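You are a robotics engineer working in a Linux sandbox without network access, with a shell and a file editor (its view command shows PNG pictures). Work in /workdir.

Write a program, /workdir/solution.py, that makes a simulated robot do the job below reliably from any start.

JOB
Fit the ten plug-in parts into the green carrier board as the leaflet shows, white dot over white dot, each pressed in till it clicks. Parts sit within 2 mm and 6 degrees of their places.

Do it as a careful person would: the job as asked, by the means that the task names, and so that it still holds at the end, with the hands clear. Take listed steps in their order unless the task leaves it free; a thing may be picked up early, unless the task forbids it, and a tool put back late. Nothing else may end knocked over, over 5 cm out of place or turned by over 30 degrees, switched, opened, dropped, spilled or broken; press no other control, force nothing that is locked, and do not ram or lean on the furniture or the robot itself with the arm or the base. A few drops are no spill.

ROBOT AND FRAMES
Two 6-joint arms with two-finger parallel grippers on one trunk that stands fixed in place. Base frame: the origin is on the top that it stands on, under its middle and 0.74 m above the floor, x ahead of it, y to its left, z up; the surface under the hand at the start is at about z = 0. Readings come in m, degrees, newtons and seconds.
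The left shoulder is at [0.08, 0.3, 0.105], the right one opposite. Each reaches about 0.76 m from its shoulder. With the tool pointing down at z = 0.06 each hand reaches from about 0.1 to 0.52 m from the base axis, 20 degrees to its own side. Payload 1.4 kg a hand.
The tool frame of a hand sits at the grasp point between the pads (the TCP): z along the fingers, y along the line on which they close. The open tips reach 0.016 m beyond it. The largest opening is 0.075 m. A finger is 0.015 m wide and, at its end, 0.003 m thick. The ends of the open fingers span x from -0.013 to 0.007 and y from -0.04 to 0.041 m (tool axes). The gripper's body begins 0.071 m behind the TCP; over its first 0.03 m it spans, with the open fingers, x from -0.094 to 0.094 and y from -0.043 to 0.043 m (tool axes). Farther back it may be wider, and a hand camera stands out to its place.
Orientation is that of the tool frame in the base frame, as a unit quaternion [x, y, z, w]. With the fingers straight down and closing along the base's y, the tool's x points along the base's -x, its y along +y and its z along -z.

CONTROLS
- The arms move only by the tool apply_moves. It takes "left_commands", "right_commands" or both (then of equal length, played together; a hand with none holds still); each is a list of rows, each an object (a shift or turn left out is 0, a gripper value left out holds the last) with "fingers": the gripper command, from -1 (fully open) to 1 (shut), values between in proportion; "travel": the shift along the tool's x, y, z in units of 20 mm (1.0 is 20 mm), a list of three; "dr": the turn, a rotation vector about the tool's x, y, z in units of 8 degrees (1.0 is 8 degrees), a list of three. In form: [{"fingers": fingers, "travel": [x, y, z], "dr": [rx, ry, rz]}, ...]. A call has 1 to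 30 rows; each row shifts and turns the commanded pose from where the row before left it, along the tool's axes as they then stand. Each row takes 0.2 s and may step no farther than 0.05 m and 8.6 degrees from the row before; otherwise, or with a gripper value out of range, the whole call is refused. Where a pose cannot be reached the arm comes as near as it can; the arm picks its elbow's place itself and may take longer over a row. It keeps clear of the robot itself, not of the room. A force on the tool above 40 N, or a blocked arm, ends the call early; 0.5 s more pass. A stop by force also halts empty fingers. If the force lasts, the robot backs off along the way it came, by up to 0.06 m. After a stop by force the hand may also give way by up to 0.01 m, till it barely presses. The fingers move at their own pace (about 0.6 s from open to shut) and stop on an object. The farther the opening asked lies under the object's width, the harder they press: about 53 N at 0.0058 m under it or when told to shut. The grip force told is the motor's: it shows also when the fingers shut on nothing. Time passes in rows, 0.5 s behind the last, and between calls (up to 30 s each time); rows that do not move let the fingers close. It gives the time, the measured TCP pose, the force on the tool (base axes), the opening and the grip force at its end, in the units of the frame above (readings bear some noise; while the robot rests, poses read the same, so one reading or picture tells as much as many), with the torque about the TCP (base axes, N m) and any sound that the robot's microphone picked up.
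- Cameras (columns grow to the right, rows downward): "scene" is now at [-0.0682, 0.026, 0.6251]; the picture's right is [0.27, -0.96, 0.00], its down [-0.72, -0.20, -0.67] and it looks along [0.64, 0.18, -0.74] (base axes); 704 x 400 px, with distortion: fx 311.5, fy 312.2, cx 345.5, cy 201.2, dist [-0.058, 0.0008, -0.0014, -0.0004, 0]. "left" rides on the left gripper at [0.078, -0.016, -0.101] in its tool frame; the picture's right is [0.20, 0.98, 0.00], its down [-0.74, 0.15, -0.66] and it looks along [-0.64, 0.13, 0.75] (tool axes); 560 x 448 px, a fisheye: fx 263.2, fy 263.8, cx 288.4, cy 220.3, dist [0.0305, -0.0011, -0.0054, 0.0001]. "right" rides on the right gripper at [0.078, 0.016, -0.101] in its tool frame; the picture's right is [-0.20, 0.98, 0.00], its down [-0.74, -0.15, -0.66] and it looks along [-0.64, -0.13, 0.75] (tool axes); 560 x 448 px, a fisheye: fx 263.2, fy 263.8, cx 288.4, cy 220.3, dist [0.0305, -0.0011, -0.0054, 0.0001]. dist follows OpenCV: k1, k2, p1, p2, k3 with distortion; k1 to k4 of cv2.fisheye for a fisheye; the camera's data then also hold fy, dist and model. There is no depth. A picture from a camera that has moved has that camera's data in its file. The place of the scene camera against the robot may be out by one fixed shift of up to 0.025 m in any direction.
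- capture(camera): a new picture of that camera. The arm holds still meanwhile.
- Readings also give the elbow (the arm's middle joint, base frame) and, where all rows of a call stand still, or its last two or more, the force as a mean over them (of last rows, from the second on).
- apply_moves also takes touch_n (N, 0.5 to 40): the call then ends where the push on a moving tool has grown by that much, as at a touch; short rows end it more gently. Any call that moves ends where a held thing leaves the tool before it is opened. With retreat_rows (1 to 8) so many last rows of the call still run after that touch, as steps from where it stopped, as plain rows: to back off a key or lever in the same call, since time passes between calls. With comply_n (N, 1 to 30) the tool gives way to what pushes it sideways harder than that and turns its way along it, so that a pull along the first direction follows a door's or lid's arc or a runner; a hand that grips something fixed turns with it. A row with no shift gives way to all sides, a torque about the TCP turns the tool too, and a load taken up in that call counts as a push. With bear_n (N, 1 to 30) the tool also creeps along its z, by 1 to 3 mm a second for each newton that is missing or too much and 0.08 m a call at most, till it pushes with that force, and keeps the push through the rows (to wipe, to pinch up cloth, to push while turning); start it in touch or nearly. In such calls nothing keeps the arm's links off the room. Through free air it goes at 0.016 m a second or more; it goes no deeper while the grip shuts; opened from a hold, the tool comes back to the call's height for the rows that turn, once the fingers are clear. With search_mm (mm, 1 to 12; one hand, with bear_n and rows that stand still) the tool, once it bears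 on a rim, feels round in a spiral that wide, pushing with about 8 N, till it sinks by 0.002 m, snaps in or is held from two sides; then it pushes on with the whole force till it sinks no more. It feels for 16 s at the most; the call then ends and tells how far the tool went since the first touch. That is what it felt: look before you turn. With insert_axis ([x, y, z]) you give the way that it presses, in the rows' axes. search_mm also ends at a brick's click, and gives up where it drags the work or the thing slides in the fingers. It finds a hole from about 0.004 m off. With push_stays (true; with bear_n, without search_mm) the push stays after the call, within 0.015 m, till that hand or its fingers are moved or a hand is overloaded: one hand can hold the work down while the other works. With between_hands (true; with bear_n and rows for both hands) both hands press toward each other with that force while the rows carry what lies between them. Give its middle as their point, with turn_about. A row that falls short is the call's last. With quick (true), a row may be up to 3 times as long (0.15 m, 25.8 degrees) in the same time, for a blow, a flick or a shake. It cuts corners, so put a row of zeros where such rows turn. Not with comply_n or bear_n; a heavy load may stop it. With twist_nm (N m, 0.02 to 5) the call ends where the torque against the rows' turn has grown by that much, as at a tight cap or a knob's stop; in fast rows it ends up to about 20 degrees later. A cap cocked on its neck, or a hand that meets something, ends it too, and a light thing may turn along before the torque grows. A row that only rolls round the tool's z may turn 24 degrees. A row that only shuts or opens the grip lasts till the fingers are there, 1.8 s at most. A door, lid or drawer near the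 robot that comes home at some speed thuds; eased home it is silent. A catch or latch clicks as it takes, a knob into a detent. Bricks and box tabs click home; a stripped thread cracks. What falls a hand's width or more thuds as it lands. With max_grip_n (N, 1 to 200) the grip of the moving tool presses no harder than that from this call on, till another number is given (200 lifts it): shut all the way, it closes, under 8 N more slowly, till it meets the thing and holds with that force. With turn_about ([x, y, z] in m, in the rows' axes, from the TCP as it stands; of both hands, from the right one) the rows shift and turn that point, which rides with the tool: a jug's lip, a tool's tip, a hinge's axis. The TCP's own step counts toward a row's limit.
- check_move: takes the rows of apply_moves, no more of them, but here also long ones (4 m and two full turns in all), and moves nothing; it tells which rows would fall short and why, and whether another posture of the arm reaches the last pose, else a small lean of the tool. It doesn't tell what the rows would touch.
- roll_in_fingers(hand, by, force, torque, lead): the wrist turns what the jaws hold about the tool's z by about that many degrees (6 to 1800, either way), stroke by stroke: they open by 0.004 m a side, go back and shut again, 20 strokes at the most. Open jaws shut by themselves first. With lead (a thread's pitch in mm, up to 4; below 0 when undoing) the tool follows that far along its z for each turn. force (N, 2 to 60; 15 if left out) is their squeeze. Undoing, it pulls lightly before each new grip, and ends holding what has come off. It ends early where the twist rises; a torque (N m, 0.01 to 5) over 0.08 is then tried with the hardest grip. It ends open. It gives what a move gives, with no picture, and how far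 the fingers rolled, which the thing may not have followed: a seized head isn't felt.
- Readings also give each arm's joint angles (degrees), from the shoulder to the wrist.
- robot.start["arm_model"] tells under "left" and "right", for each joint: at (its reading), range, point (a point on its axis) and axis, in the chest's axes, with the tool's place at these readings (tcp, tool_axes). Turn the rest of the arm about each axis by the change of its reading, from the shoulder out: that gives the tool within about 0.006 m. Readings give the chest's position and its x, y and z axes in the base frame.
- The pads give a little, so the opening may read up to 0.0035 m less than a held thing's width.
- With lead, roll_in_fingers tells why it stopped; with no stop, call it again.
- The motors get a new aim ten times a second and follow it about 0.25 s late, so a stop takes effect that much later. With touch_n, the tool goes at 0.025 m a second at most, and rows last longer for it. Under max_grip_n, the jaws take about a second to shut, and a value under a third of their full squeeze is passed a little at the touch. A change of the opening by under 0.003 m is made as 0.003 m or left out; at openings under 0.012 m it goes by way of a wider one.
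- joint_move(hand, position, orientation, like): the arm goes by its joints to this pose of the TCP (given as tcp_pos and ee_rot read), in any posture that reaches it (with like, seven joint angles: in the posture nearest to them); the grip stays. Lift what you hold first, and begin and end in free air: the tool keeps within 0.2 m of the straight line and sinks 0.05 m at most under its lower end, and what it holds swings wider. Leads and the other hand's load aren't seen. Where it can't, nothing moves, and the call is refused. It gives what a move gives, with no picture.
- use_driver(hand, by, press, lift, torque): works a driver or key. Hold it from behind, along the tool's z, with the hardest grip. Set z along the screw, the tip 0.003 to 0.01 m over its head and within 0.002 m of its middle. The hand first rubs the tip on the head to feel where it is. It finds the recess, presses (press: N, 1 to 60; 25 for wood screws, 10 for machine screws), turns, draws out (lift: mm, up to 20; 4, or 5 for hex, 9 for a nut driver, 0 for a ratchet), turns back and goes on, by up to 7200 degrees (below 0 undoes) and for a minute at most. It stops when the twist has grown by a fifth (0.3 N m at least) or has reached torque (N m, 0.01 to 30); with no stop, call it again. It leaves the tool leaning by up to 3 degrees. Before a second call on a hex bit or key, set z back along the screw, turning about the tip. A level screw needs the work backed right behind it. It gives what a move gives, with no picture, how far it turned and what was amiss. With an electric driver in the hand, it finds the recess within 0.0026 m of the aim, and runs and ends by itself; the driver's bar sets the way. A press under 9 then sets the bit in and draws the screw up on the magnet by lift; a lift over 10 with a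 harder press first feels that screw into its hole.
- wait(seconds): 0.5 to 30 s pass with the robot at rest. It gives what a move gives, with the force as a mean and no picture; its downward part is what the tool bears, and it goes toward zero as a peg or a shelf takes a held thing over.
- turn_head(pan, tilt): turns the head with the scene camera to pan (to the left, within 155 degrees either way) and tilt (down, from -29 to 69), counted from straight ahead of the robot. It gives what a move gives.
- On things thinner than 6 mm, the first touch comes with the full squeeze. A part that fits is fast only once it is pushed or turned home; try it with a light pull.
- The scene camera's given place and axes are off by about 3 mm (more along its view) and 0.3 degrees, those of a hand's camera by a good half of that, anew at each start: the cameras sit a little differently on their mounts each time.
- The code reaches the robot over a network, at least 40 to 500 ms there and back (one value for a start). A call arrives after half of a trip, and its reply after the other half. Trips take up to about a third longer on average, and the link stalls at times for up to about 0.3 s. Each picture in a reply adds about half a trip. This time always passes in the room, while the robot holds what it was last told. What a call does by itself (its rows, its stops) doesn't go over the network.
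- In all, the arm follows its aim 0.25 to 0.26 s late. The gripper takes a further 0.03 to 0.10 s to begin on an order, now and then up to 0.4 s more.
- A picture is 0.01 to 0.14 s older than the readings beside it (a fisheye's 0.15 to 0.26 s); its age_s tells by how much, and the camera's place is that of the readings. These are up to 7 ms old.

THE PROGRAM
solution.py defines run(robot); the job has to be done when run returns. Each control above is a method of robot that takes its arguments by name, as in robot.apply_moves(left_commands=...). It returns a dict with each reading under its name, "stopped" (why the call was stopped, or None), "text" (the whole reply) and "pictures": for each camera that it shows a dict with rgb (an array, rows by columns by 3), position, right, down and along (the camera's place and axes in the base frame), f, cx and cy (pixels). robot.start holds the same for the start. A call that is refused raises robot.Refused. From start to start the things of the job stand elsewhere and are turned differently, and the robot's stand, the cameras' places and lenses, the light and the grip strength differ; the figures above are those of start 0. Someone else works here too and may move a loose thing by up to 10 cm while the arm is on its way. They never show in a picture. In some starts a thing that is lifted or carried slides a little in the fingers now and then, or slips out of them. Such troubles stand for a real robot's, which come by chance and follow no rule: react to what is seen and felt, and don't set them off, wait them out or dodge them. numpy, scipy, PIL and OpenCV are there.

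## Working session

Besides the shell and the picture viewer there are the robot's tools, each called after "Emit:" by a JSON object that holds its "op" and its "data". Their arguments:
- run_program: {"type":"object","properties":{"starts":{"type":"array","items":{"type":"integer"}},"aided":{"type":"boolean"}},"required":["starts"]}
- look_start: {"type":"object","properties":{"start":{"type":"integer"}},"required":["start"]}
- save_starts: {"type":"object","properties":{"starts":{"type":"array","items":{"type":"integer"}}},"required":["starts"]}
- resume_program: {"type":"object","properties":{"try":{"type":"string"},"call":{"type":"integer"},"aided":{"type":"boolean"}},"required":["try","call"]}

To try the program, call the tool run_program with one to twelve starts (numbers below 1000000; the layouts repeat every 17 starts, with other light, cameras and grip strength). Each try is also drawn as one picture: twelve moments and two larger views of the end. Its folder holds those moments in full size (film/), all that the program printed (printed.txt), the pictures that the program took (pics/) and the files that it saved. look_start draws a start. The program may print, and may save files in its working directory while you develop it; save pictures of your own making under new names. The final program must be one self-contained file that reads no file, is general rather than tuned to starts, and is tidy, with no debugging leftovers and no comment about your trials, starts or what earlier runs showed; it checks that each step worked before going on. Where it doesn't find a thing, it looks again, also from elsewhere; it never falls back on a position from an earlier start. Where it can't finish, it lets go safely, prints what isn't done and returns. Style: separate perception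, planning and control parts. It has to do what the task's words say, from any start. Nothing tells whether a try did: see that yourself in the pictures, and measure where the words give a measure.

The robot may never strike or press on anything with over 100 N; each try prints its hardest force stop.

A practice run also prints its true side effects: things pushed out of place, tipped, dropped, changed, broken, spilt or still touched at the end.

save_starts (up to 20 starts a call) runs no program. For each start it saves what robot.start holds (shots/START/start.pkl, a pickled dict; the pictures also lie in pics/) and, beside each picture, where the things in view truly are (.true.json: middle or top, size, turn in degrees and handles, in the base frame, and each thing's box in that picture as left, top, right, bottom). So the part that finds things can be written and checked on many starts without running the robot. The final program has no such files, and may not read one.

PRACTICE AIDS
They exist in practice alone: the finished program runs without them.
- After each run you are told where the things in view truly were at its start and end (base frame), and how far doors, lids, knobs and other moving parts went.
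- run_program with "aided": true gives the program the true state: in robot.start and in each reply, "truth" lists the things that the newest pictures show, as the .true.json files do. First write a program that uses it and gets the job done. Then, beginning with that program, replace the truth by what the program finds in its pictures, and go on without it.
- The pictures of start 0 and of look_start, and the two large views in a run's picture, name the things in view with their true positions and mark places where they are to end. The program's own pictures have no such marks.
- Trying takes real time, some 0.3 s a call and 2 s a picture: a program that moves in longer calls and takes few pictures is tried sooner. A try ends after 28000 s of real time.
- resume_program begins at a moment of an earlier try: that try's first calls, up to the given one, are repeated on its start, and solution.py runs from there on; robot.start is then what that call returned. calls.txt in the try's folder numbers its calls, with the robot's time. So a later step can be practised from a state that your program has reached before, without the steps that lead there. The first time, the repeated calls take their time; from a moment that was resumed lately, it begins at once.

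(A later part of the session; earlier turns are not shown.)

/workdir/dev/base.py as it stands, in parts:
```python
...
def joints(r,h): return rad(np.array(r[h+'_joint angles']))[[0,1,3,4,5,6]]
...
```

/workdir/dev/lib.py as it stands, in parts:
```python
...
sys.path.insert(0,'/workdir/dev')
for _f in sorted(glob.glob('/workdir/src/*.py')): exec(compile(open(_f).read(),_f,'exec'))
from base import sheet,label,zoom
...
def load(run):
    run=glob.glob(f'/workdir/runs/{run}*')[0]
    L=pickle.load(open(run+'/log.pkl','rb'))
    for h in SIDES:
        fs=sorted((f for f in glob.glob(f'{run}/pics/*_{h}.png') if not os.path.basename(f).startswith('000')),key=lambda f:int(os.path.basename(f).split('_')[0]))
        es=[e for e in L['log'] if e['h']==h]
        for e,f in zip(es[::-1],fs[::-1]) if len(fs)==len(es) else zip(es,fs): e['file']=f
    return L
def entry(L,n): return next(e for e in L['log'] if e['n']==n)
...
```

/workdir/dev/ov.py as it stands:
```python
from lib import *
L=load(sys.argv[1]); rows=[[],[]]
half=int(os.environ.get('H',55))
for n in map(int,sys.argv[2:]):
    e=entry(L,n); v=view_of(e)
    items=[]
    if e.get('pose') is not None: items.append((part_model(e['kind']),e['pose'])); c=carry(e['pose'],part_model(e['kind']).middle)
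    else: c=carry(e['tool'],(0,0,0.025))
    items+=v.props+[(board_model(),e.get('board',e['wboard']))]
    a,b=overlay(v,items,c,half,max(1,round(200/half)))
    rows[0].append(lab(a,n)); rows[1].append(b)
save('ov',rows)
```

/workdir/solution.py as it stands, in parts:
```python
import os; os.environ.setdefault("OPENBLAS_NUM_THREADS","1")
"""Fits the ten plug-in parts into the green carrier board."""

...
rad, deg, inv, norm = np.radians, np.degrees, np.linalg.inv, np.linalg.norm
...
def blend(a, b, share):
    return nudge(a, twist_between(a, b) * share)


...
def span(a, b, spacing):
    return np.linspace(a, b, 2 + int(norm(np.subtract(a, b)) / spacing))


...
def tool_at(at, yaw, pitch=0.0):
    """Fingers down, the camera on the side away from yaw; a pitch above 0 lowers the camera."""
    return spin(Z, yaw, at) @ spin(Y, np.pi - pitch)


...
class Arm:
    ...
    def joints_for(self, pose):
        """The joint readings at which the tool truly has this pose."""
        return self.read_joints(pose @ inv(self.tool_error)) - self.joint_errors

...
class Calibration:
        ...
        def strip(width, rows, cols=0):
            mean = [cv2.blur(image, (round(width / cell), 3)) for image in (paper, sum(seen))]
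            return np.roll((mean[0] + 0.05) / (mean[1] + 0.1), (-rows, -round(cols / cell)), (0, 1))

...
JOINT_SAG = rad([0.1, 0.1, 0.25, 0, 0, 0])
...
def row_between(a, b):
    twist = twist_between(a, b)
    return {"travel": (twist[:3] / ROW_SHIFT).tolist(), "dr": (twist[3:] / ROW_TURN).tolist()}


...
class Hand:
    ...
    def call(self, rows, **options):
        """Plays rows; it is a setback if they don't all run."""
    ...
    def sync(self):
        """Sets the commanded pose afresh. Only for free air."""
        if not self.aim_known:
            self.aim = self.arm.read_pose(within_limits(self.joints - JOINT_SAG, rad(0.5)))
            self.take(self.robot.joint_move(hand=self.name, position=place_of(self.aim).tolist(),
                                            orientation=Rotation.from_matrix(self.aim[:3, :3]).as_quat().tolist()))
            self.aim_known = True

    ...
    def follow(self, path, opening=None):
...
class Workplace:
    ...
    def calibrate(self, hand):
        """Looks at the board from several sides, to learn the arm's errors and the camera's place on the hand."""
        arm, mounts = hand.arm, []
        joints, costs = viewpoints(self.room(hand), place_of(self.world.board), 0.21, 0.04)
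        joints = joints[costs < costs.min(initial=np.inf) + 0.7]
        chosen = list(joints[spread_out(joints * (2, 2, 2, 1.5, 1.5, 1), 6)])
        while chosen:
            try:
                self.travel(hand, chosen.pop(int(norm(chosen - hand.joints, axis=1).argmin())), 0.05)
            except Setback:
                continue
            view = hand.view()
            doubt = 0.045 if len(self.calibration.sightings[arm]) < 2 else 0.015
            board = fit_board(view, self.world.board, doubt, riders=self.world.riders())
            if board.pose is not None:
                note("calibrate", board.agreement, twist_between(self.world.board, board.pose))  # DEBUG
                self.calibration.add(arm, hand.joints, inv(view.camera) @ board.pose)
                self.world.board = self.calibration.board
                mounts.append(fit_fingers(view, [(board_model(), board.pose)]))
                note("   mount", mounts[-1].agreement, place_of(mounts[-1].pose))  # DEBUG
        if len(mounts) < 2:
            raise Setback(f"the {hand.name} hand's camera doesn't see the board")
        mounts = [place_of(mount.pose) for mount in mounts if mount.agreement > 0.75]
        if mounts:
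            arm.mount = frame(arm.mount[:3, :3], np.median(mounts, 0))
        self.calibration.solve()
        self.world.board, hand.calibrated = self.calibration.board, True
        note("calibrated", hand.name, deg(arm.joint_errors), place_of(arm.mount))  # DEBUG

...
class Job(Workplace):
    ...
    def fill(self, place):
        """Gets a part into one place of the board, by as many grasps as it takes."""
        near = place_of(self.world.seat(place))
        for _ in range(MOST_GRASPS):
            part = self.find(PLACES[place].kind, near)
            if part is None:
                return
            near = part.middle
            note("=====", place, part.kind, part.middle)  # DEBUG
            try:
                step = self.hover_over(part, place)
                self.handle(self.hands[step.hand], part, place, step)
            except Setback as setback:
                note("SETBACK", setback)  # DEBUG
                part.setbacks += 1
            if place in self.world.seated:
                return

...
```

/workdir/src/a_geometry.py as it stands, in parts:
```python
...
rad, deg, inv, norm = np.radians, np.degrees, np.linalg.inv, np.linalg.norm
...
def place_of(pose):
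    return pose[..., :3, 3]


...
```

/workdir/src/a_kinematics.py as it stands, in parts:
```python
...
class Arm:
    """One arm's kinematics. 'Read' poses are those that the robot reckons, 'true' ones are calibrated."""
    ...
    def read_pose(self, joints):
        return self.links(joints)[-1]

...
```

View /workdir/tmp/ov.png

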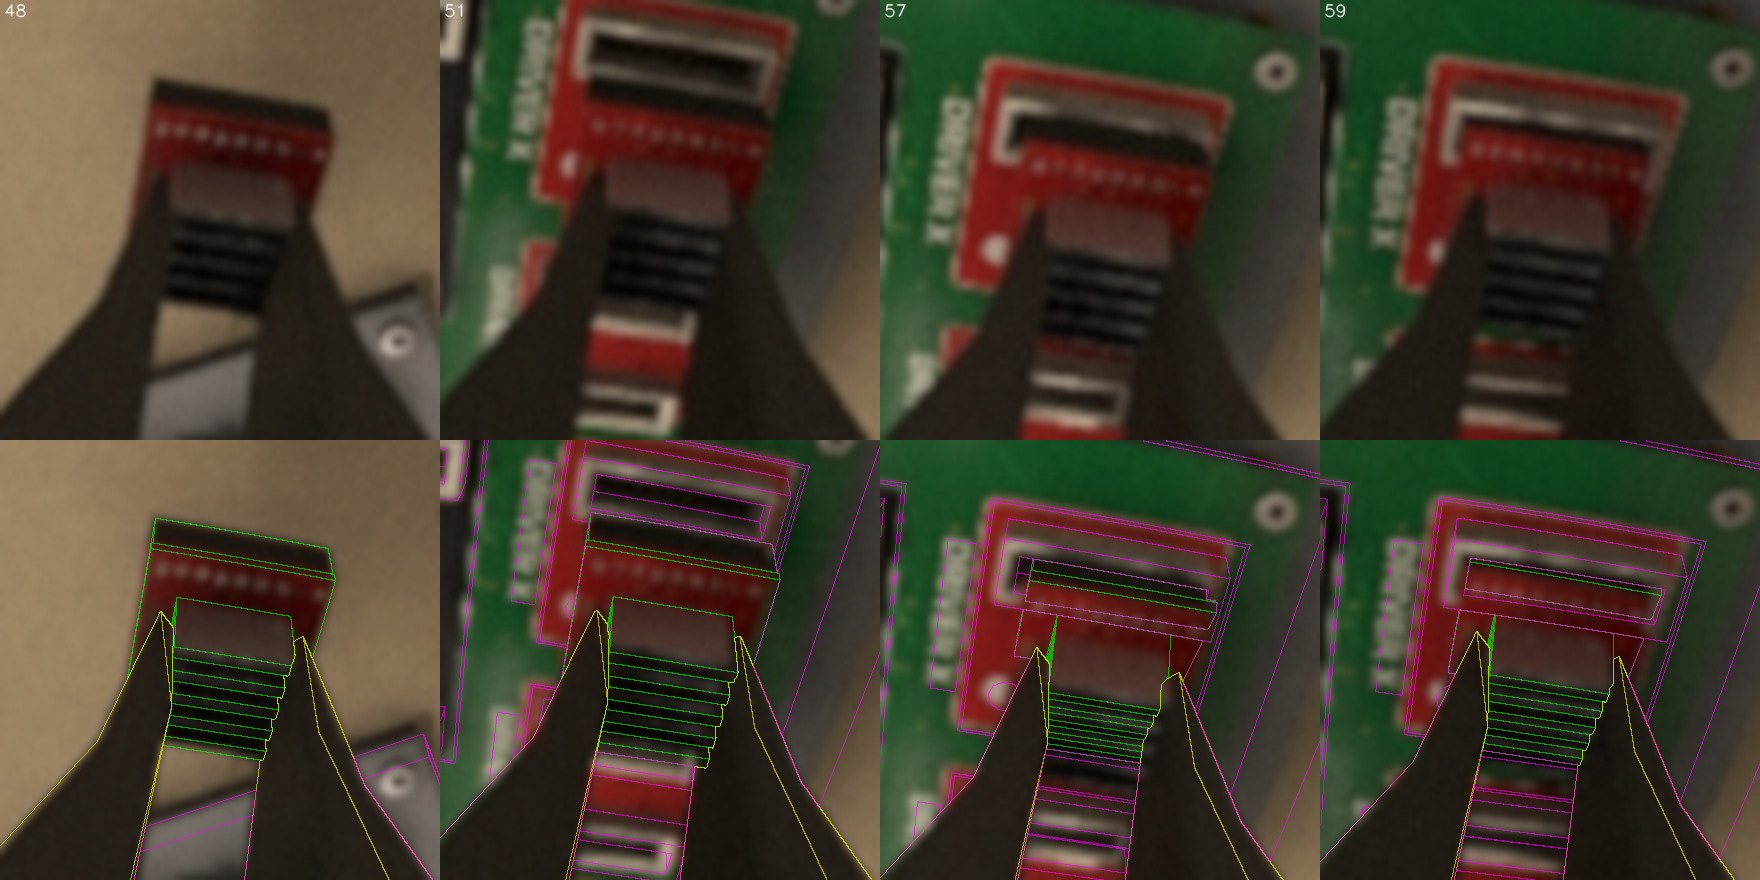

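```bash
cd /workdir; cat > dev/t20.py <<'E'
from lib import *
L=load('012')
for n in (57,86,110,173,185,283,297,404,417,431,444):
    e=entry(L,n); arm=Arm(e['h'])
    prev=[x for x in L['log'] if x['n']<n][-1]
    ms=[m for m in L['moves'] if prev['n']<m['n']<n]
    goal=ms[-1]['path'][-1]; G=arm.read_pose(goal)
    print('---',n,e['h'],e['kind'],'q',deg(goal).round(0))
    for m in ms: print('   err',deg(m['end']-goal).round(2),'aim',deg(m['aim']-goal).round(2),'tcp',((place_of(arm.read_pose(m['end']))-place_of(G))*1000).round(1),'aimtcp',((place_of(arm.read_pose(m['aim']))-place_of(G))*1000).round(1))
    print('  bear',deg(e['joints']-goal).round(2),((place_of(arm.read_pose(e['joints']))-place_of(G))*1000).round(1))
    # true motion according to the board fit, against the motion by the readings
    a=inv(prev['board'])@prev['tool']; b=inv(e['board'])@e['tool']
    print('  board-fit minus reading motion', ((place_of(e['wboard']@b)-place_of(e['wboard']@a)-(place_of(e['tool'])-place_of(prev['tool'])))*1000).round(1))
E
python dev/t20.py
```

```text
--- 57 left driver q [ 44.  29.  84.  63.  90. -47.]
   err [ 0.15 -0.01  0.42 -0.23  0.12  0.43] aim [ 0.2  -1.    0.25 -0.8   0.55  0.5 ] tcp [-1.5  0.2 -1.7] aimtcp [ 2.  -2.   5.6]
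   err [-0.15  0.02 -0.25  0.65  0.02 -0.07] aim [-0.4  -0.1  -0.75  0.8  -0.   -0.5 ] tcp [-0.4  1.9  1. ] aimtcp [2.4 1.8 3.9]
   err [ 0.08  0.03  0.18 -0.32  0.01  0.03] aim [ 0.2  -0.1   0.25 -0.8  -0.    0.  ] tcp [-0.  -0.7 -1. ] aimtcp [ 0.7 -2.6 -0.5]
   err [-0.02  0.02  0.18  0.19  0.01  0.03] aim [-0.1  -0.1  -0.75  0.8  -0.    0.  ] tcp [-1.1  1.3 -0.9] aimtcp [0.7 0.3 3.9]
  bear [ 0.03  0.01  1.15 -1.44  0.04  0.02] [ 0.2 -0.4 -5.1]
  board-fit minus reading motion [ 0.6 -0.2 -0.6]
--- 86 right driver q [44. 44. 60. 73. 93. 46.]
   err [-0.21  0.13  0.11 -0.46 -0.02  0.01] aim [-0.1  -1.    0.25 -0.8   0.55  0.5 ] tcp [ 2.2 -0.1 -1.5] aimtcp [4.  0.9 5.9]
   err [ 0.07 -0.01  0.11  0.36 -0.01  0.01] aim [ 0.2  -1.   -0.25  0.8   0.    0.  ] tcp [-1.8 -1.  -0.2] aimtcp [-2.2 -0.   8.5]
   err [ 0.01  0.05  0.09 -0.34 -0.03  0.01] aim [-0.1  -0.1  -0.25 -0.8   0.    0.  ] tcp [ 0.6  0.8 -0.9] aimtcp [3.8 2.6 1.6]
   err [ 0.    0.1   0.09  0.43 -0.03  0.01] aim [-0.1  -0.1  -0.25  0.8   0.    0.  ] tcp [-1.7 -1.5 -0.9] aimtcp [-1.1 -2.1  2. ]
  bear [-0.05 -0.26  1.09 -0.73 -0.21  0.  ] [-1.1 -0.8 -2.8]
  board-fit minus reading motion [-0.5  0.4  0.5]
--- 110 right driver q [39. 36. 73. 68. 92. 41.]
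   err [-0.02  0.29 -0.77  0.15  0.13  0.12] aim [-0.4   0.8   0.25 -0.8  -0.55 -0.5 ] tcp [2.4 1.3 1.1] aimtcp [ 2.  -0.3 -6.5]
   err [-0.    0.2  -0.39  0.01 -0.07 -0.17] aim [-0.1  -1.    0.25 -0.8  -0.55 -0.5 ] tcp [1.1 1.  0.3] aimtcp [1.8 2.2 5.7]
   err [ 0.02  0.16 -0.27  0.07  0.02  0.32] aim [-0.1  -1.    0.25  0.    0.    0.5 ] tcp [0.6 0.8 0. ] aimtcp [ 0.2 -0.3  5.7]
   err [-0.03  0.15 -0.28  0.06  0.04  0.02] aim [-0.1  -1.    0.25 -0.    0.   -0.5 ] tcp [0.9 0.4 0.1] aimtcp [ 0.2 -1.1  5.7]
  bear [-0.1  -0.03  1.65 -1.73  0.02 -0.08] [ 0.2 -0.8 -7.1]
  board-fit minus reading motion [-0.5  0.8  0. ]
--- 173 left processor q [ 51.  28.  88.  63.  91. -40.]
   err [-0.23  0.35 -0.64  0.31 -0.05 -0.1 ] aim [-0.4  -1.    0.25 -0.8  -0.55 -0.5 ] tcp [ 2.  -0.3  0.5] aimtcp [ 2.9 -1.6  4.4]
   err [-0.03 -0.25  0.04 -0.21  0.06 -0.01] aim [ 0.2  -1.    0.25 -0.8   0.    0.  ] tcp [ 0.9 -0.5  1.3] aimtcp [ 1.  -3.3  4.7]
   err [-0.17 -0.19  0.16  0.24 -0.03 -0.1 ] aim [-0.1   0.8  -0.25  0.8   0.    0.  ] tcp [-0.2  2.   0.6] aimtcp [-1.4  2.7 -3.4]
   err [-0.02  0.52 -0.63 -0.36  0.05 -0.1 ] aim [ 0.2   0.8  -0.75 -0.8   0.    0.  ] tcp [ 2.9 -3.1 -0.8] aimtcp [ 3.1 -5.8 -2.3]
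  bear [ 0.07  0.75 -0.64 -0.99  0.05 -0.1 ] [ 4.1 -5.4 -2.4]
  board-fit minus reading motion [ 1.   0.6 -1.4]
--- 185 left processor q [ 52.  28.  88.  64.  91. -40.]
   err [-0.1   0.21 -0.2  -0.05 -0.29 -0.33] aim [-0.1  -1.    0.25 -0.8  -0.55 -0.5 ] tcp [ 0.7 -0.9 -0.6] aimtcp [ 1.5 -3.   4.4]
   err [-0.01 -0.06  0.05 -0.12  0.22  0.26] aim [-0.1  -1.    0.25  0.    0.55  0.5 ] tcp [0.5 0.2 0.2] aimtcp [1.1 1.7 5.3]
  bear [-0.03 -0.03  1.77 -2.41  0.33  0.26] [ 1.3 -0.1 -7.6]
  board-fit minus reading motion [-1.8 -1.  -0.9]
--- 283 left sensor q [48. 35. 73. 67. 90. 46.]
   err [ 0.22 -0.01  0.11  0.    0.46  0.13] aim [-0.1  -1.    0.25 -0.8   0.55  0.5 ] tcp [-0.6  0.2 -0.6] aimtcp [ 3.8 -1.2  5.4]
   err [-0.01 -0.25  0.6  -0.18 -0.03 -0.28] aim [-0.4  -0.1  -0.25 -0.   -0.55 -0.5 ] tcp [-1.2  1.5 -0.9] aimtcp [1.9 0.2 2. ]
   err [ 0.1  -0.21  0.44  0.2   0.06 -0.07] aim [-0.1   0.8  -0.75  0.8   0.    0.5 ] tcp [-2.2  1.8 -0.4] aimtcp [ 0.2  0.5 -2.1]
   err [ 0.13 -0.22  0.37 -0.63  0.16 -0.07] aim [-0.1   0.8  -0.75 -0.8   0.   -0.  ] tcp [ 0.4 -1.1 -0.2] aimtcp [ 4.7 -4.1 -2.5]
  bear [ 0.13 -0.15  1.05 -2.23  0.15 -0.07] [ 2.7 -3.8 -3.9]
  board-fit minus reading motion [0.3 0.2 0.6]
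--- 297 left sensor q [48. 34. 75. 66. 90. 47.]
   err [ 0.02  0.16 -0.35  0.05  0.12  0.35] aim [ 0.2  -1.    0.25 -0.8   0.55  0.5 ] tcp [ 1.  -1.1  0.3] aimtcp [ 2.1 -2.5  5.4]
   err [-0.17 -0.3   0.49  0.07 -0.28  0.05] aim [-0.1  -1.    0.25 -0.   -0.55 -0.5 ] tcp [-1.2  1.9  0.2] aimtcp [-0.9  0.1  6. ]
   err [ 0.03  0.16 -0.77  0.14  0.12  0.05] aim [ 0.2   0.8  -0.75  0.    0.55  0.  ] tcp [ 2.  -2.1  2.1] aimtcp [ 1.9 -1.9 -2.6]
   err [-0.08  0.08 -0.24 -0.15  0.12  0.15] aim [-0.1  -1.    0.25 -0.8   0.    0.  ] tcp [ 1.9 -0.8  0.4] aimtcp [ 2.6 -1.8  5.7]
  bear [-0.05 -0.14  1.24 -1.86  0.11  0.15] [ 2.  -1.3 -4.6]
  board-fit minus reading motion [-0.3  0.9 -0. ]
--- 404 right buzzer q [50. 19. 99. 61. 91. -7.]
   err [-0.57  0.54 -0.79  0.18 -0.12 -0.2 ] aim [-0.4  -1.    0.25 -0.8  -0.55 -0.5 ] tcp [4.1 0.3 0.2] aimtcp [2.7 1.6 3.7]
   err [-0.3   0.42 -0.79  0.1   0.09  0.1 ] aim [ 0.2  -1.    0.25 -0.8   0.55  0.5 ] tcp [3.5 1.3 0.8] aimtcp [2.  2.2 3.9]
   err [-0.34  0.26 -0.71  0.05 -0.03 -0.09] aim [ 0.2  -1.    0.25  0.    0.   -0.  ] tcp [3.5 1.2 1.3] aimtcp [-1.1  0.4  4.2]
   err [-0.34  0.26 -0.71  0.05 -0.03 -0.09] aim [ 0.2  -1.    0.25  0.    0.   -0.  ] tcp [3.5 1.2 1.3] aimtcp [-1.1  0.4  4.2]
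  bear [-0.36  0.33  1.4  -2.02 -0.02 -0.1 ] [ 2.  -0.7 -8. ]
  board-fit minus reading motion [-0.2  0.4  0.4]
--- 417 right buzzer q [ 50.  17. 101.  58.  91.  -7.]
   err [-0.1   0.03 -0.26 -0.23  0.1  -0.06] aim [-0.4  -1.    0.25 -0.8  -0.55 -0.5 ] tcp [2.2 1.2 0.7] aimtcp [2.7 1.6 3.8]
   err [-0.06 -0.02  0.28  0.44  0.14  0.04] aim [-0.1  -0.1   0.25  0.8   0.    0.  ] tcp [-1.6 -3.  -0.7] aimtcp [-2.6 -3.9 -0. ]
   err [-0.06 -0.    0.09 -0.36 -0.16  0.04] aim [-0.1  -0.1  -0.75 -0.8  -0.55  0.  ] tcp [ 0.6  0.9 -0.5] aimtcp [4.  6.4 3. ]
   err [-0.1  -0.03 -0.07  0.5   0.11  0.04] aim [-0.1  -0.1  -0.25  0.8   0.55  0.  ] tcp [-0.5 -1.9  0.7] aimtcp [ 0.4 -2.9  1.9]
  bear [-0.13  0.04  1.2  -1.09  0.12  0.04] [-0.4 -2.1 -5.3]
  board-fit minus reading motion [-1.7  0.5  0.6]
--- 431 right buzzer q [ 49.  17. 101.  58.  90.  -7.]
   err [-0.14 -0.28 -0.22 -0.29  0.08  0.05] aim [-0.4  -1.    0.25 -0.8  -0.55 -0.5 ] tcp [2.5 1.4 2.2] aimtcp [2.7 1.6 3.8]
   err [0.06 0.22 0.01 0.45 0.08 0.05] aim [ 0.2   0.8   0.25  0.8   0.   -0.  ] tcp [-1.5 -1.6 -0.9] aimtcp [-4.4 -3.5 -4.6]
   err [-0.12  0.1  -0.06 -0.31  0.07 -0.05] aim [-0.1  -1.   -0.25 -0.8   0.   -0.  ] tcp [ 1.7  0.6 -0.4] aimtcp [4.1 3.9 5.9]
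   err [-0.04  0.11 -0.1   0.35  0.08 -0.05] aim [-0.1  -0.1  -0.25  0.8   0.    0.  ] tcp [-0.3 -1.2 -0. ] aimtcp [-0.9 -1.9  1.8]
  bear [-0.15  0.21  1.24 -1.41  0.09 -0.05] [ 0.2 -1.4 -6.4]
  board-fit minus reading motion [-1.5  0.1  0.3]
--- 444 right buzzer q [ 50.  16. 102.  57.  91.  -7.]
   err [-0.36 -0.16 -0.34 -0.12 -0.13 -0.26] aim [-0.4  -1.    0.25 -0.8  -0.55 -0.5 ] tcp [2.9 0.7 2.1] aimtcp [2.7 1.6 3.9]
   err [-0.09 -0.11  0.18 -0.16  0.08 -0.06] aim [0.2  0.8  0.25 0.   0.55 0.5 ] tcp [ 0.5 -0.7 -0.2] aimtcp [-1.3 -1.7 -5. ]
   err [-0.19 -0.14  0.04  0.24  0.08 -0.06] aim [-0.1  -0.1  -0.75  0.8  -0.   -0.  ] tcp [ 0.3 -1.7  0.6] aimtcp [0.9 0.2 3.7]
   err [-0.03  0.14  0.06 -0.13  0.05 -0.06] aim [ 0.2   0.8  -0.25 -0.8   0.    0.  ] tcp [ 0.3 -0.2 -1. ] aimtcp [ 1.7  3.8 -3.5]
  bear [-0.01  0.61  0.67 -2.1   0.04 -0.05] [ 3.2  3.5 -6.5]
  board-fit minus reading motion [-0.5 -1.   0.7]
```

```bash
cd /workdir; H=45 python dev/ov.py 012 387 395 398 404 406 411 444; cp tmp/ov.png tmp/ov1.png;  H=70 python dev/ov.py 012 527 529 588 590
```

```text
(no output)
```

View /workdir/tmp/ov1.png

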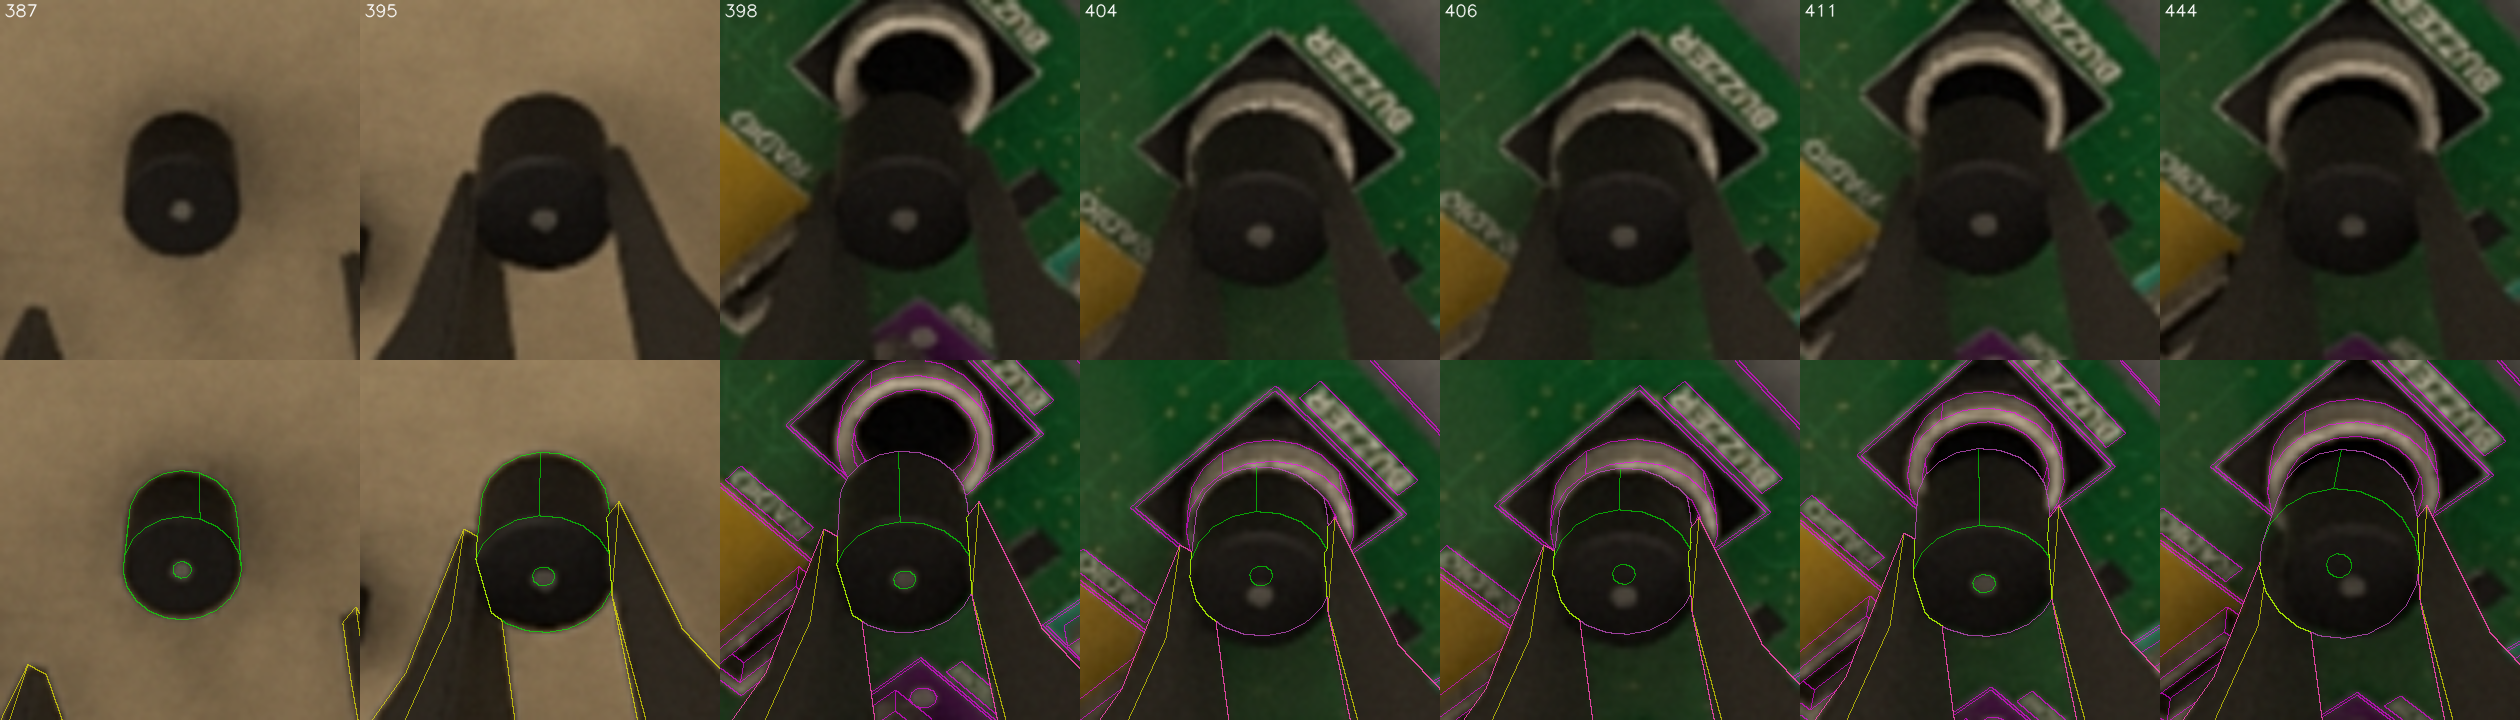

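View /workdir/tmp/ov.png

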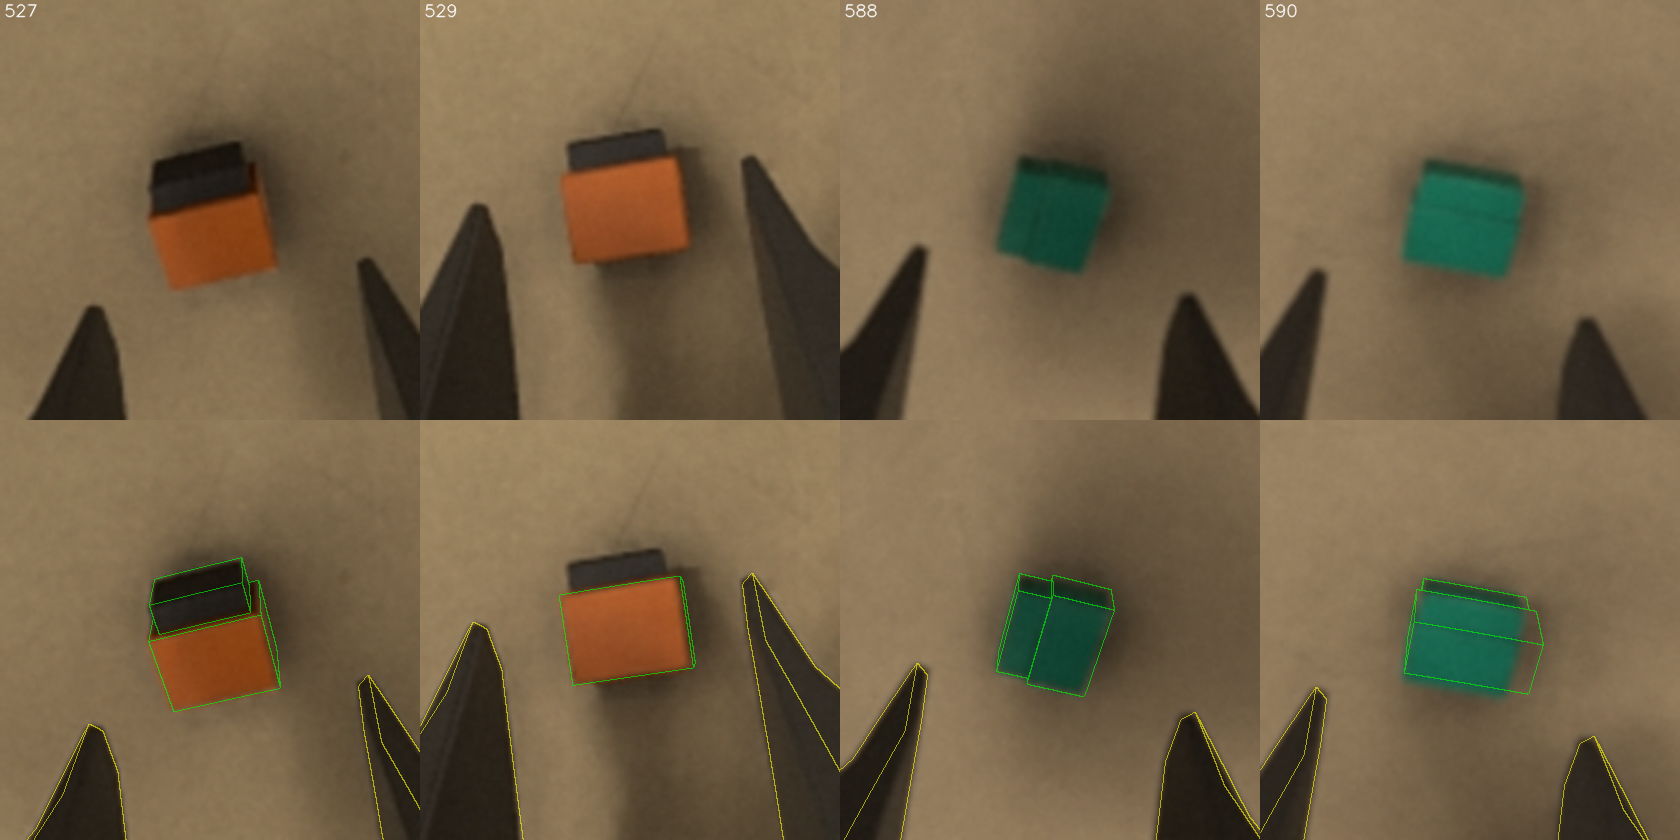

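```bash
cd /workdir; cat > build.py <<'E'
import glob, re, sys
parts=[open(f).read().strip('\n') for f in sorted(glob.glob('/workdir/src/*.py'))]
text='\n\n\n'.join(parts)+'\n'
out='/workdir/solution.py'
if sys.argv[1]=='final':
    text=''.join(l for l in text.splitlines(True) if not l.rstrip().endswith('# DEBUG')).replace("except Setback as setback:","except Setback:")
    out=sys.argv[2] if len(sys.argv)>2 else out
else:
    text='import os; os.environ.setdefault("OPENBLAS_NUM_THREADS","1")\n'+text+open('/workdir/dev/debug.py').read()
    if len(sys.argv)>2: text+='\n'+open(sys.argv[2]).read()
open(out,'w').write(text)
compile(text,'solution','exec'); print(len(text.splitlines()),'lines')
E
cat > dev/x_fric.py <<'E'
def _run(self):
    out=[]
    for name in ('right','left'):
        hand=self.hands[name]; arm=hand.arm
        hand.sync()
        q0=arm.joints_for(tool_at((0.33,-0.2*arm.side,0.07),rad(20*arm.side)))
        hand.follow(span(hand.joints,q0,rad(3))[1:])
        def go(aimq,rows=1):
            a=arm.read_pose(aimq); ps=[blend(hand.aim,a,i/rows) for i in range(rows+1)]
            hand.aim=a; hand.call([row_between(x,y) for x,y in zip(ps,ps[1:])])
            out.append((name,j,rows,aimq.copy(),hand.joints.copy(),np.array(hand.reply[name+'_tcp_pos'])))
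        for j in range(6):
            base=hand.joints-JOINT_SAG; go(base,2); q=hand.joints.copy()
            for rows,seq in ((1,np.r_[np.arange(0.3,1.61,0.1),0,np.arange(-0.1,-1.31,-0.15)]),(5,[0,1.2,0,-1.2,0,1.4,0,-1.0,0])):
                res=[]
                for d in seq*np.array([0.6,1.3,1,0.8,0.8,0.8])[j]:
                    go(base+rad(d)*np.eye(6)[j],rows); res.append(f"{d:.2f}:{deg(hand.joints-q)[j]:.2f}")
                print(name,j,rows,' '.join(res),'others',deg(hand.joints-q).round(2),flush=True)
    pickle.dump(out,open('fric.pkl','wb'))
Job.run=_run
E
python build.py dev dev/x_fric.py
```

```text
1943 lines
```

Emit:
{"op": "run_program", "data": {"starts": [6], "aided": true}}

```text
start 6: the program crashed; ended at 30 s after 27 calls; force stops 0; side effects: none; picture: runs/013_start6/film.png
truly, at the start (base frame, m): motor driver module middle [0.129, -0.169, 0.011], turned -113.0 degrees; motor driver module middle [0.385, 0.164, 0.011], turned -126.0 degrees; motor driver module middle [0.198, -0.15, 0.011], turned -30.0 degrees; regulator module middle [0.125, 0.209, 0.01], turned 67.0 degrees; processor module middle [0.171, -0.015, 0.007], turned -165.0 degrees; motion sensor module middle [0.264, 0.21, 0.009], turned 171.0 degrees; radio module middle [0.477, -0.104, 0.01], turned 108.0 degrees; power relay middle [0.236, -0.28, 0.009], turned 17.0 degrees; fuse cartridge middle [0.143, 0.124, 0.005], turned 72.0 degrees; round buzzer middle [0.221, -0.22, 0.009], turned 50.0 degrees; leaflet middle [0.617, -0.009, 0.133], turned -90.0 degrees
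truly, at the end (base frame, m): motor driver module middle [0.129, -0.169, 0.011], turned -113.0 degrees; motor driver module middle [0.385, 0.164, 0.011], turned -126.0 degrees; motor driver module middle [0.198, -0.15, 0.011], turned -30.0 degrees; regulator module middle [0.125, 0.209, 0.01], turned 67.0 degrees; processor module middle [0.171, -0.015, 0.007], turned -165.0 degrees; motion sensor module middle [0.264, 0.21, 0.009], turned 171.0 degrees; radio module middle [0.477, -0.104, 0.01], turned 108.0 degrees; power relay middle [0.236, -0.28, 0.009], turned 17.0 degrees; fuse cartridge middle [0.143, 0.124, 0.005], turned 72.0 degrees; round buzzer middle [0.221, -0.22, 0.009], turned 50.0 degrees; leaflet middle [0.617, -0.009, 0.133], turned -90.0 degrees
right 0 1 0.18:0.08 0.24:0.08 0.30:0.09 0.36:0.27 0.42:0.23 0.48:0.22 0.54:0.30 0.60:0.30 0.66:0.48 0.72:0.49 0.78:0.49 0.84:0.66 0.90:0.67 0.96:0.81 0.00:0.40 -0.06:0.41 -0.15:0.24 -0.24:0.24 -0.33:0.05 -0.42:-0.10 -0.51:-0.12 -0.60:-0.27 -0.69:-0.46 -0.78:-0.48 others [-0.48 -0.03 -0.04  0.09  0.09  0.  ]
real 5 waiting 5 cpu 0 calls 27 sim 30.2
Traceback (most recent call last):
  File "solution.py", line 1919, in run
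    try: _D.job.run()
         ~~~~~~~~~~^^
  File "solution.py", line 1939, in _run
    for d in seq*np.array([0.6,1.3,1,0.8,0.8,0.8])[j]:
             ~~~^~~~~~~~~~~~~~~~~~~~~~~~~~~~~~~~~~~~~
TypeError: can't multiply sequence by non-int of type 'numpy.float64'
```

```bash
cd /workdir; sed -i 's/for d in seq\*np/for d in np.array(seq)*np/' dev/x_fric.py; python build.py dev dev/x_fric.py
```

```text
1943 lines
```

Emit:
{"op": "run_program", "data": {"starts": [6]}}

```text
start 6: the program ran to its end; ended at 508 s after 412 calls; force stops 0; side effects: none; picture: runs/014_start6/film.png
truly, at the start (base frame, m): motor driver module middle [0.129, -0.169, 0.011], turned -113.0 degrees; motor driver module middle [0.385, 0.164, 0.011], turned -126.0 degrees; motor driver module middle [0.198, -0.15, 0.011], turned -30.0 degrees; regulator module middle [0.125, 0.209, 0.01], turned 67.0 degrees; processor module middle [0.171, -0.015, 0.007], turned -165.0 degrees; motion sensor module middle [0.264, 0.21, 0.009], turned 171.0 degrees; radio module middle [0.477, -0.104, 0.01], turned 108.0 degrees; power relay middle [0.236, -0.28, 0.009], turned 17.0 degrees; fuse cartridge middle [0.143, 0.124, 0.005], turned 72.0 degrees; round buzzer middle [0.221, -0.22, 0.009], turned 50.0 degrees; leaflet middle [0.617, -0.009, 0.133], turned -90.0 degrees
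truly, at the end (base frame, m): motor driver module middle [0.129, -0.169, 0.011], turned -113.0 degrees; motor driver module middle [0.385, 0.164, 0.011], turned -126.0 degrees; motor driver module middle [0.198, -0.15, 0.011], turned -30.0 degrees; regulator module middle [0.125, 0.209, 0.01], turned 67.0 degrees; processor module middle [0.171, -0.015, 0.007], turned -165.0 degrees; motion sensor module middle [0.264, 0.21, 0.009], turned 171.0 degrees; radio module middle [0.477, -0.104, 0.01], turned 108.0 degrees; power relay middle [0.236, -0.28, 0.009], turned 17.0 degrees; fuse cartridge middle [0.143, 0.124, 0.005], turned 72.0 degrees; round buzzer middle [0.221, -0.22, 0.009], turned 50.0 degrees; leaflet middle [0.617, -0.009, 0.133], turned -90.0 degrees
]
left 0 5 0.00:-0.04 0.72:0.50 0.00:0.27 -0.72:-0.24 0.00:0.07 0.84:0.62 0.00:0.24 -0.60:-0.38 0.00:-0.04 others [-0.04 -0.01 -0.21  0.1   0.13 -0.01]
left 1 1 0.39:-0.08 0.52:-0.06 0.65:0.13 0.78:0.13 0.91:0.13 1.04:0.12 1.17:0.54 1.30:0.68 1.43:0.67 1.56:0.66 1.69:0.67 1.82:0.89 1.95:1.13 2.08:1.10 0.00:0.83 -0.13:0.46 -0.33:0.42 -0.52:0.30 -0.71:-0.04 -0.91:-0.09 -1.10:-0.12 -1.30:-0.77 -1.50:-0.73 -1.69:-0.77 others [ 0.07 -0.77 -0.24  0.04  0.12 -0.  ]
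left 1 5 0.00:-0.78 1.56:0.91 0.00:0.65 -1.56:-0.79 0.00:-0.73 1.82:1.33 0.00:0.68 -1.30:-0.38 0.00:-0.32 others [ 0.13 -0.32 -0.19 -0.07  0.08  0.  ]
left 2 1 0.30:0.02 0.40:-0.00 0.50:0.05 0.60:0.14 0.70:0.31 0.80:0.31 0.90:0.51 1.00:0.49 1.10:0.78 1.20:1.01 1.30:1.03 1.40:1.11 1.50:1.09 1.60:1.31 0.00:0.32 -0.10:0.33 -0.25:-0.24 -0.40:-0.25 -0.55:-0.35 -0.70:-0.56 -0.85:-0.59 -1.00:-1.15 -1.15:-1.19 -1.30:-1.23 others [ 0.02 -0.02 -1.23 -0.21 -0.01  0.  ]
left 2 5 0.00:-0.75 1.20:0.40 0.00:0.09 -1.20:-0.76 0.00:-0.58 1.40:0.74 0.00:0.25 -1.00:-1.09 0.00:-0.49 others [-0.12  0.   -0.49 -0.09 -0.19 -0.1 ]
left 3 1 0.24:-0.10 0.32:-0.11 0.40:-0.10 0.48:-0.11 0.56:0.08 0.64:0.07 0.72:0.07 0.80:0.08 0.88:0.09 0.96:0.08 1.04:0.10 1.12:0.30 1.20:0.30 1.28:0.46 0.00:0.14 -0.08:0.20 -0.20:0.21 -0.32:0.21 -0.44:-0.14 -0.56:-0.15 -0.68:-0.16 -0.80:-0.15 -0.92:-0.50 -1.04:-0.51 others [-0.04 -0.   -0.11 -0.51  0.02 -0.11]
left 3 5 0.00:-0.33 0.96:0.49 0.00:0.36 -0.96:-0.41 0.00:-0.21 1.12:0.60 0.00:0.48 -0.80:0.08 0.00:0.25 others [-0.01  0.02 -0.34  0.25  0.   -0.1 ]
left 4 1 0.24:0.00 0.32:0.02 0.40:0.21 0.48:0.12 0.56:0.12 0.64:0.22 0.72:0.22 0.80:0.22 0.88:0.22 0.96:0.25 1.04:0.61 1.12:0.72 1.20:0.72 1.28:0.73 0.00:0.24 -0.08:0.33 -0.20:0.33 -0.32:0.32 -0.44:0.04 -0.56:0.02 -0.68:-0.09 -0.80:-0.26 -0.92:-0.26 -1.04:-0.38 others [-0.13  0.03 -0.24 -0.16 -0.38 -0.  ]
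left 4 5 0.00:0.02 0.96:0.52 0.00:0.15 -0.96:-0.67 0.00:-0.39 1.12:0.32 0.00:0.23 -0.80:-0.38 0.00:-0.09 others [-0.11  0.1  -0.31  0.09 -0.09 -0.1 ]
left 5 1 0.24:0.00 0.32:0.00 0.40:0.10 0.48:0.10 0.56:0.10 0.64:0.10 0.72:0.10 0.80:0.11 0.88:0.11 0.96:0.60 1.04:0.61 1.12:0.61 1.20:0.70 1.28:0.70 0.00:0.30 -0.08:0.30 -0.20:0.10 -0.32:0.10 -0.44:0.10 -0.56:-0.10 -0.68:-0.20 -0.80:-0.20 -0.92:-0.19 -1.04:-0.80 others [ 0.01  0.01  0.05  0.04  0.09 -0.8 ]
left 5 5 0.00:-0.50 0.96:0.40 0.00:0.11 -0.96:-0.39 0.00:-0.19 1.12:0.60 0.00:0.21 -0.80:-0.29 0.00:-0.09 others [ 0.06  0.05  0.01  0.07  0.07 -0.09]
real 94 waiting 93 cpu 1 calls 412 sim 508.2
```

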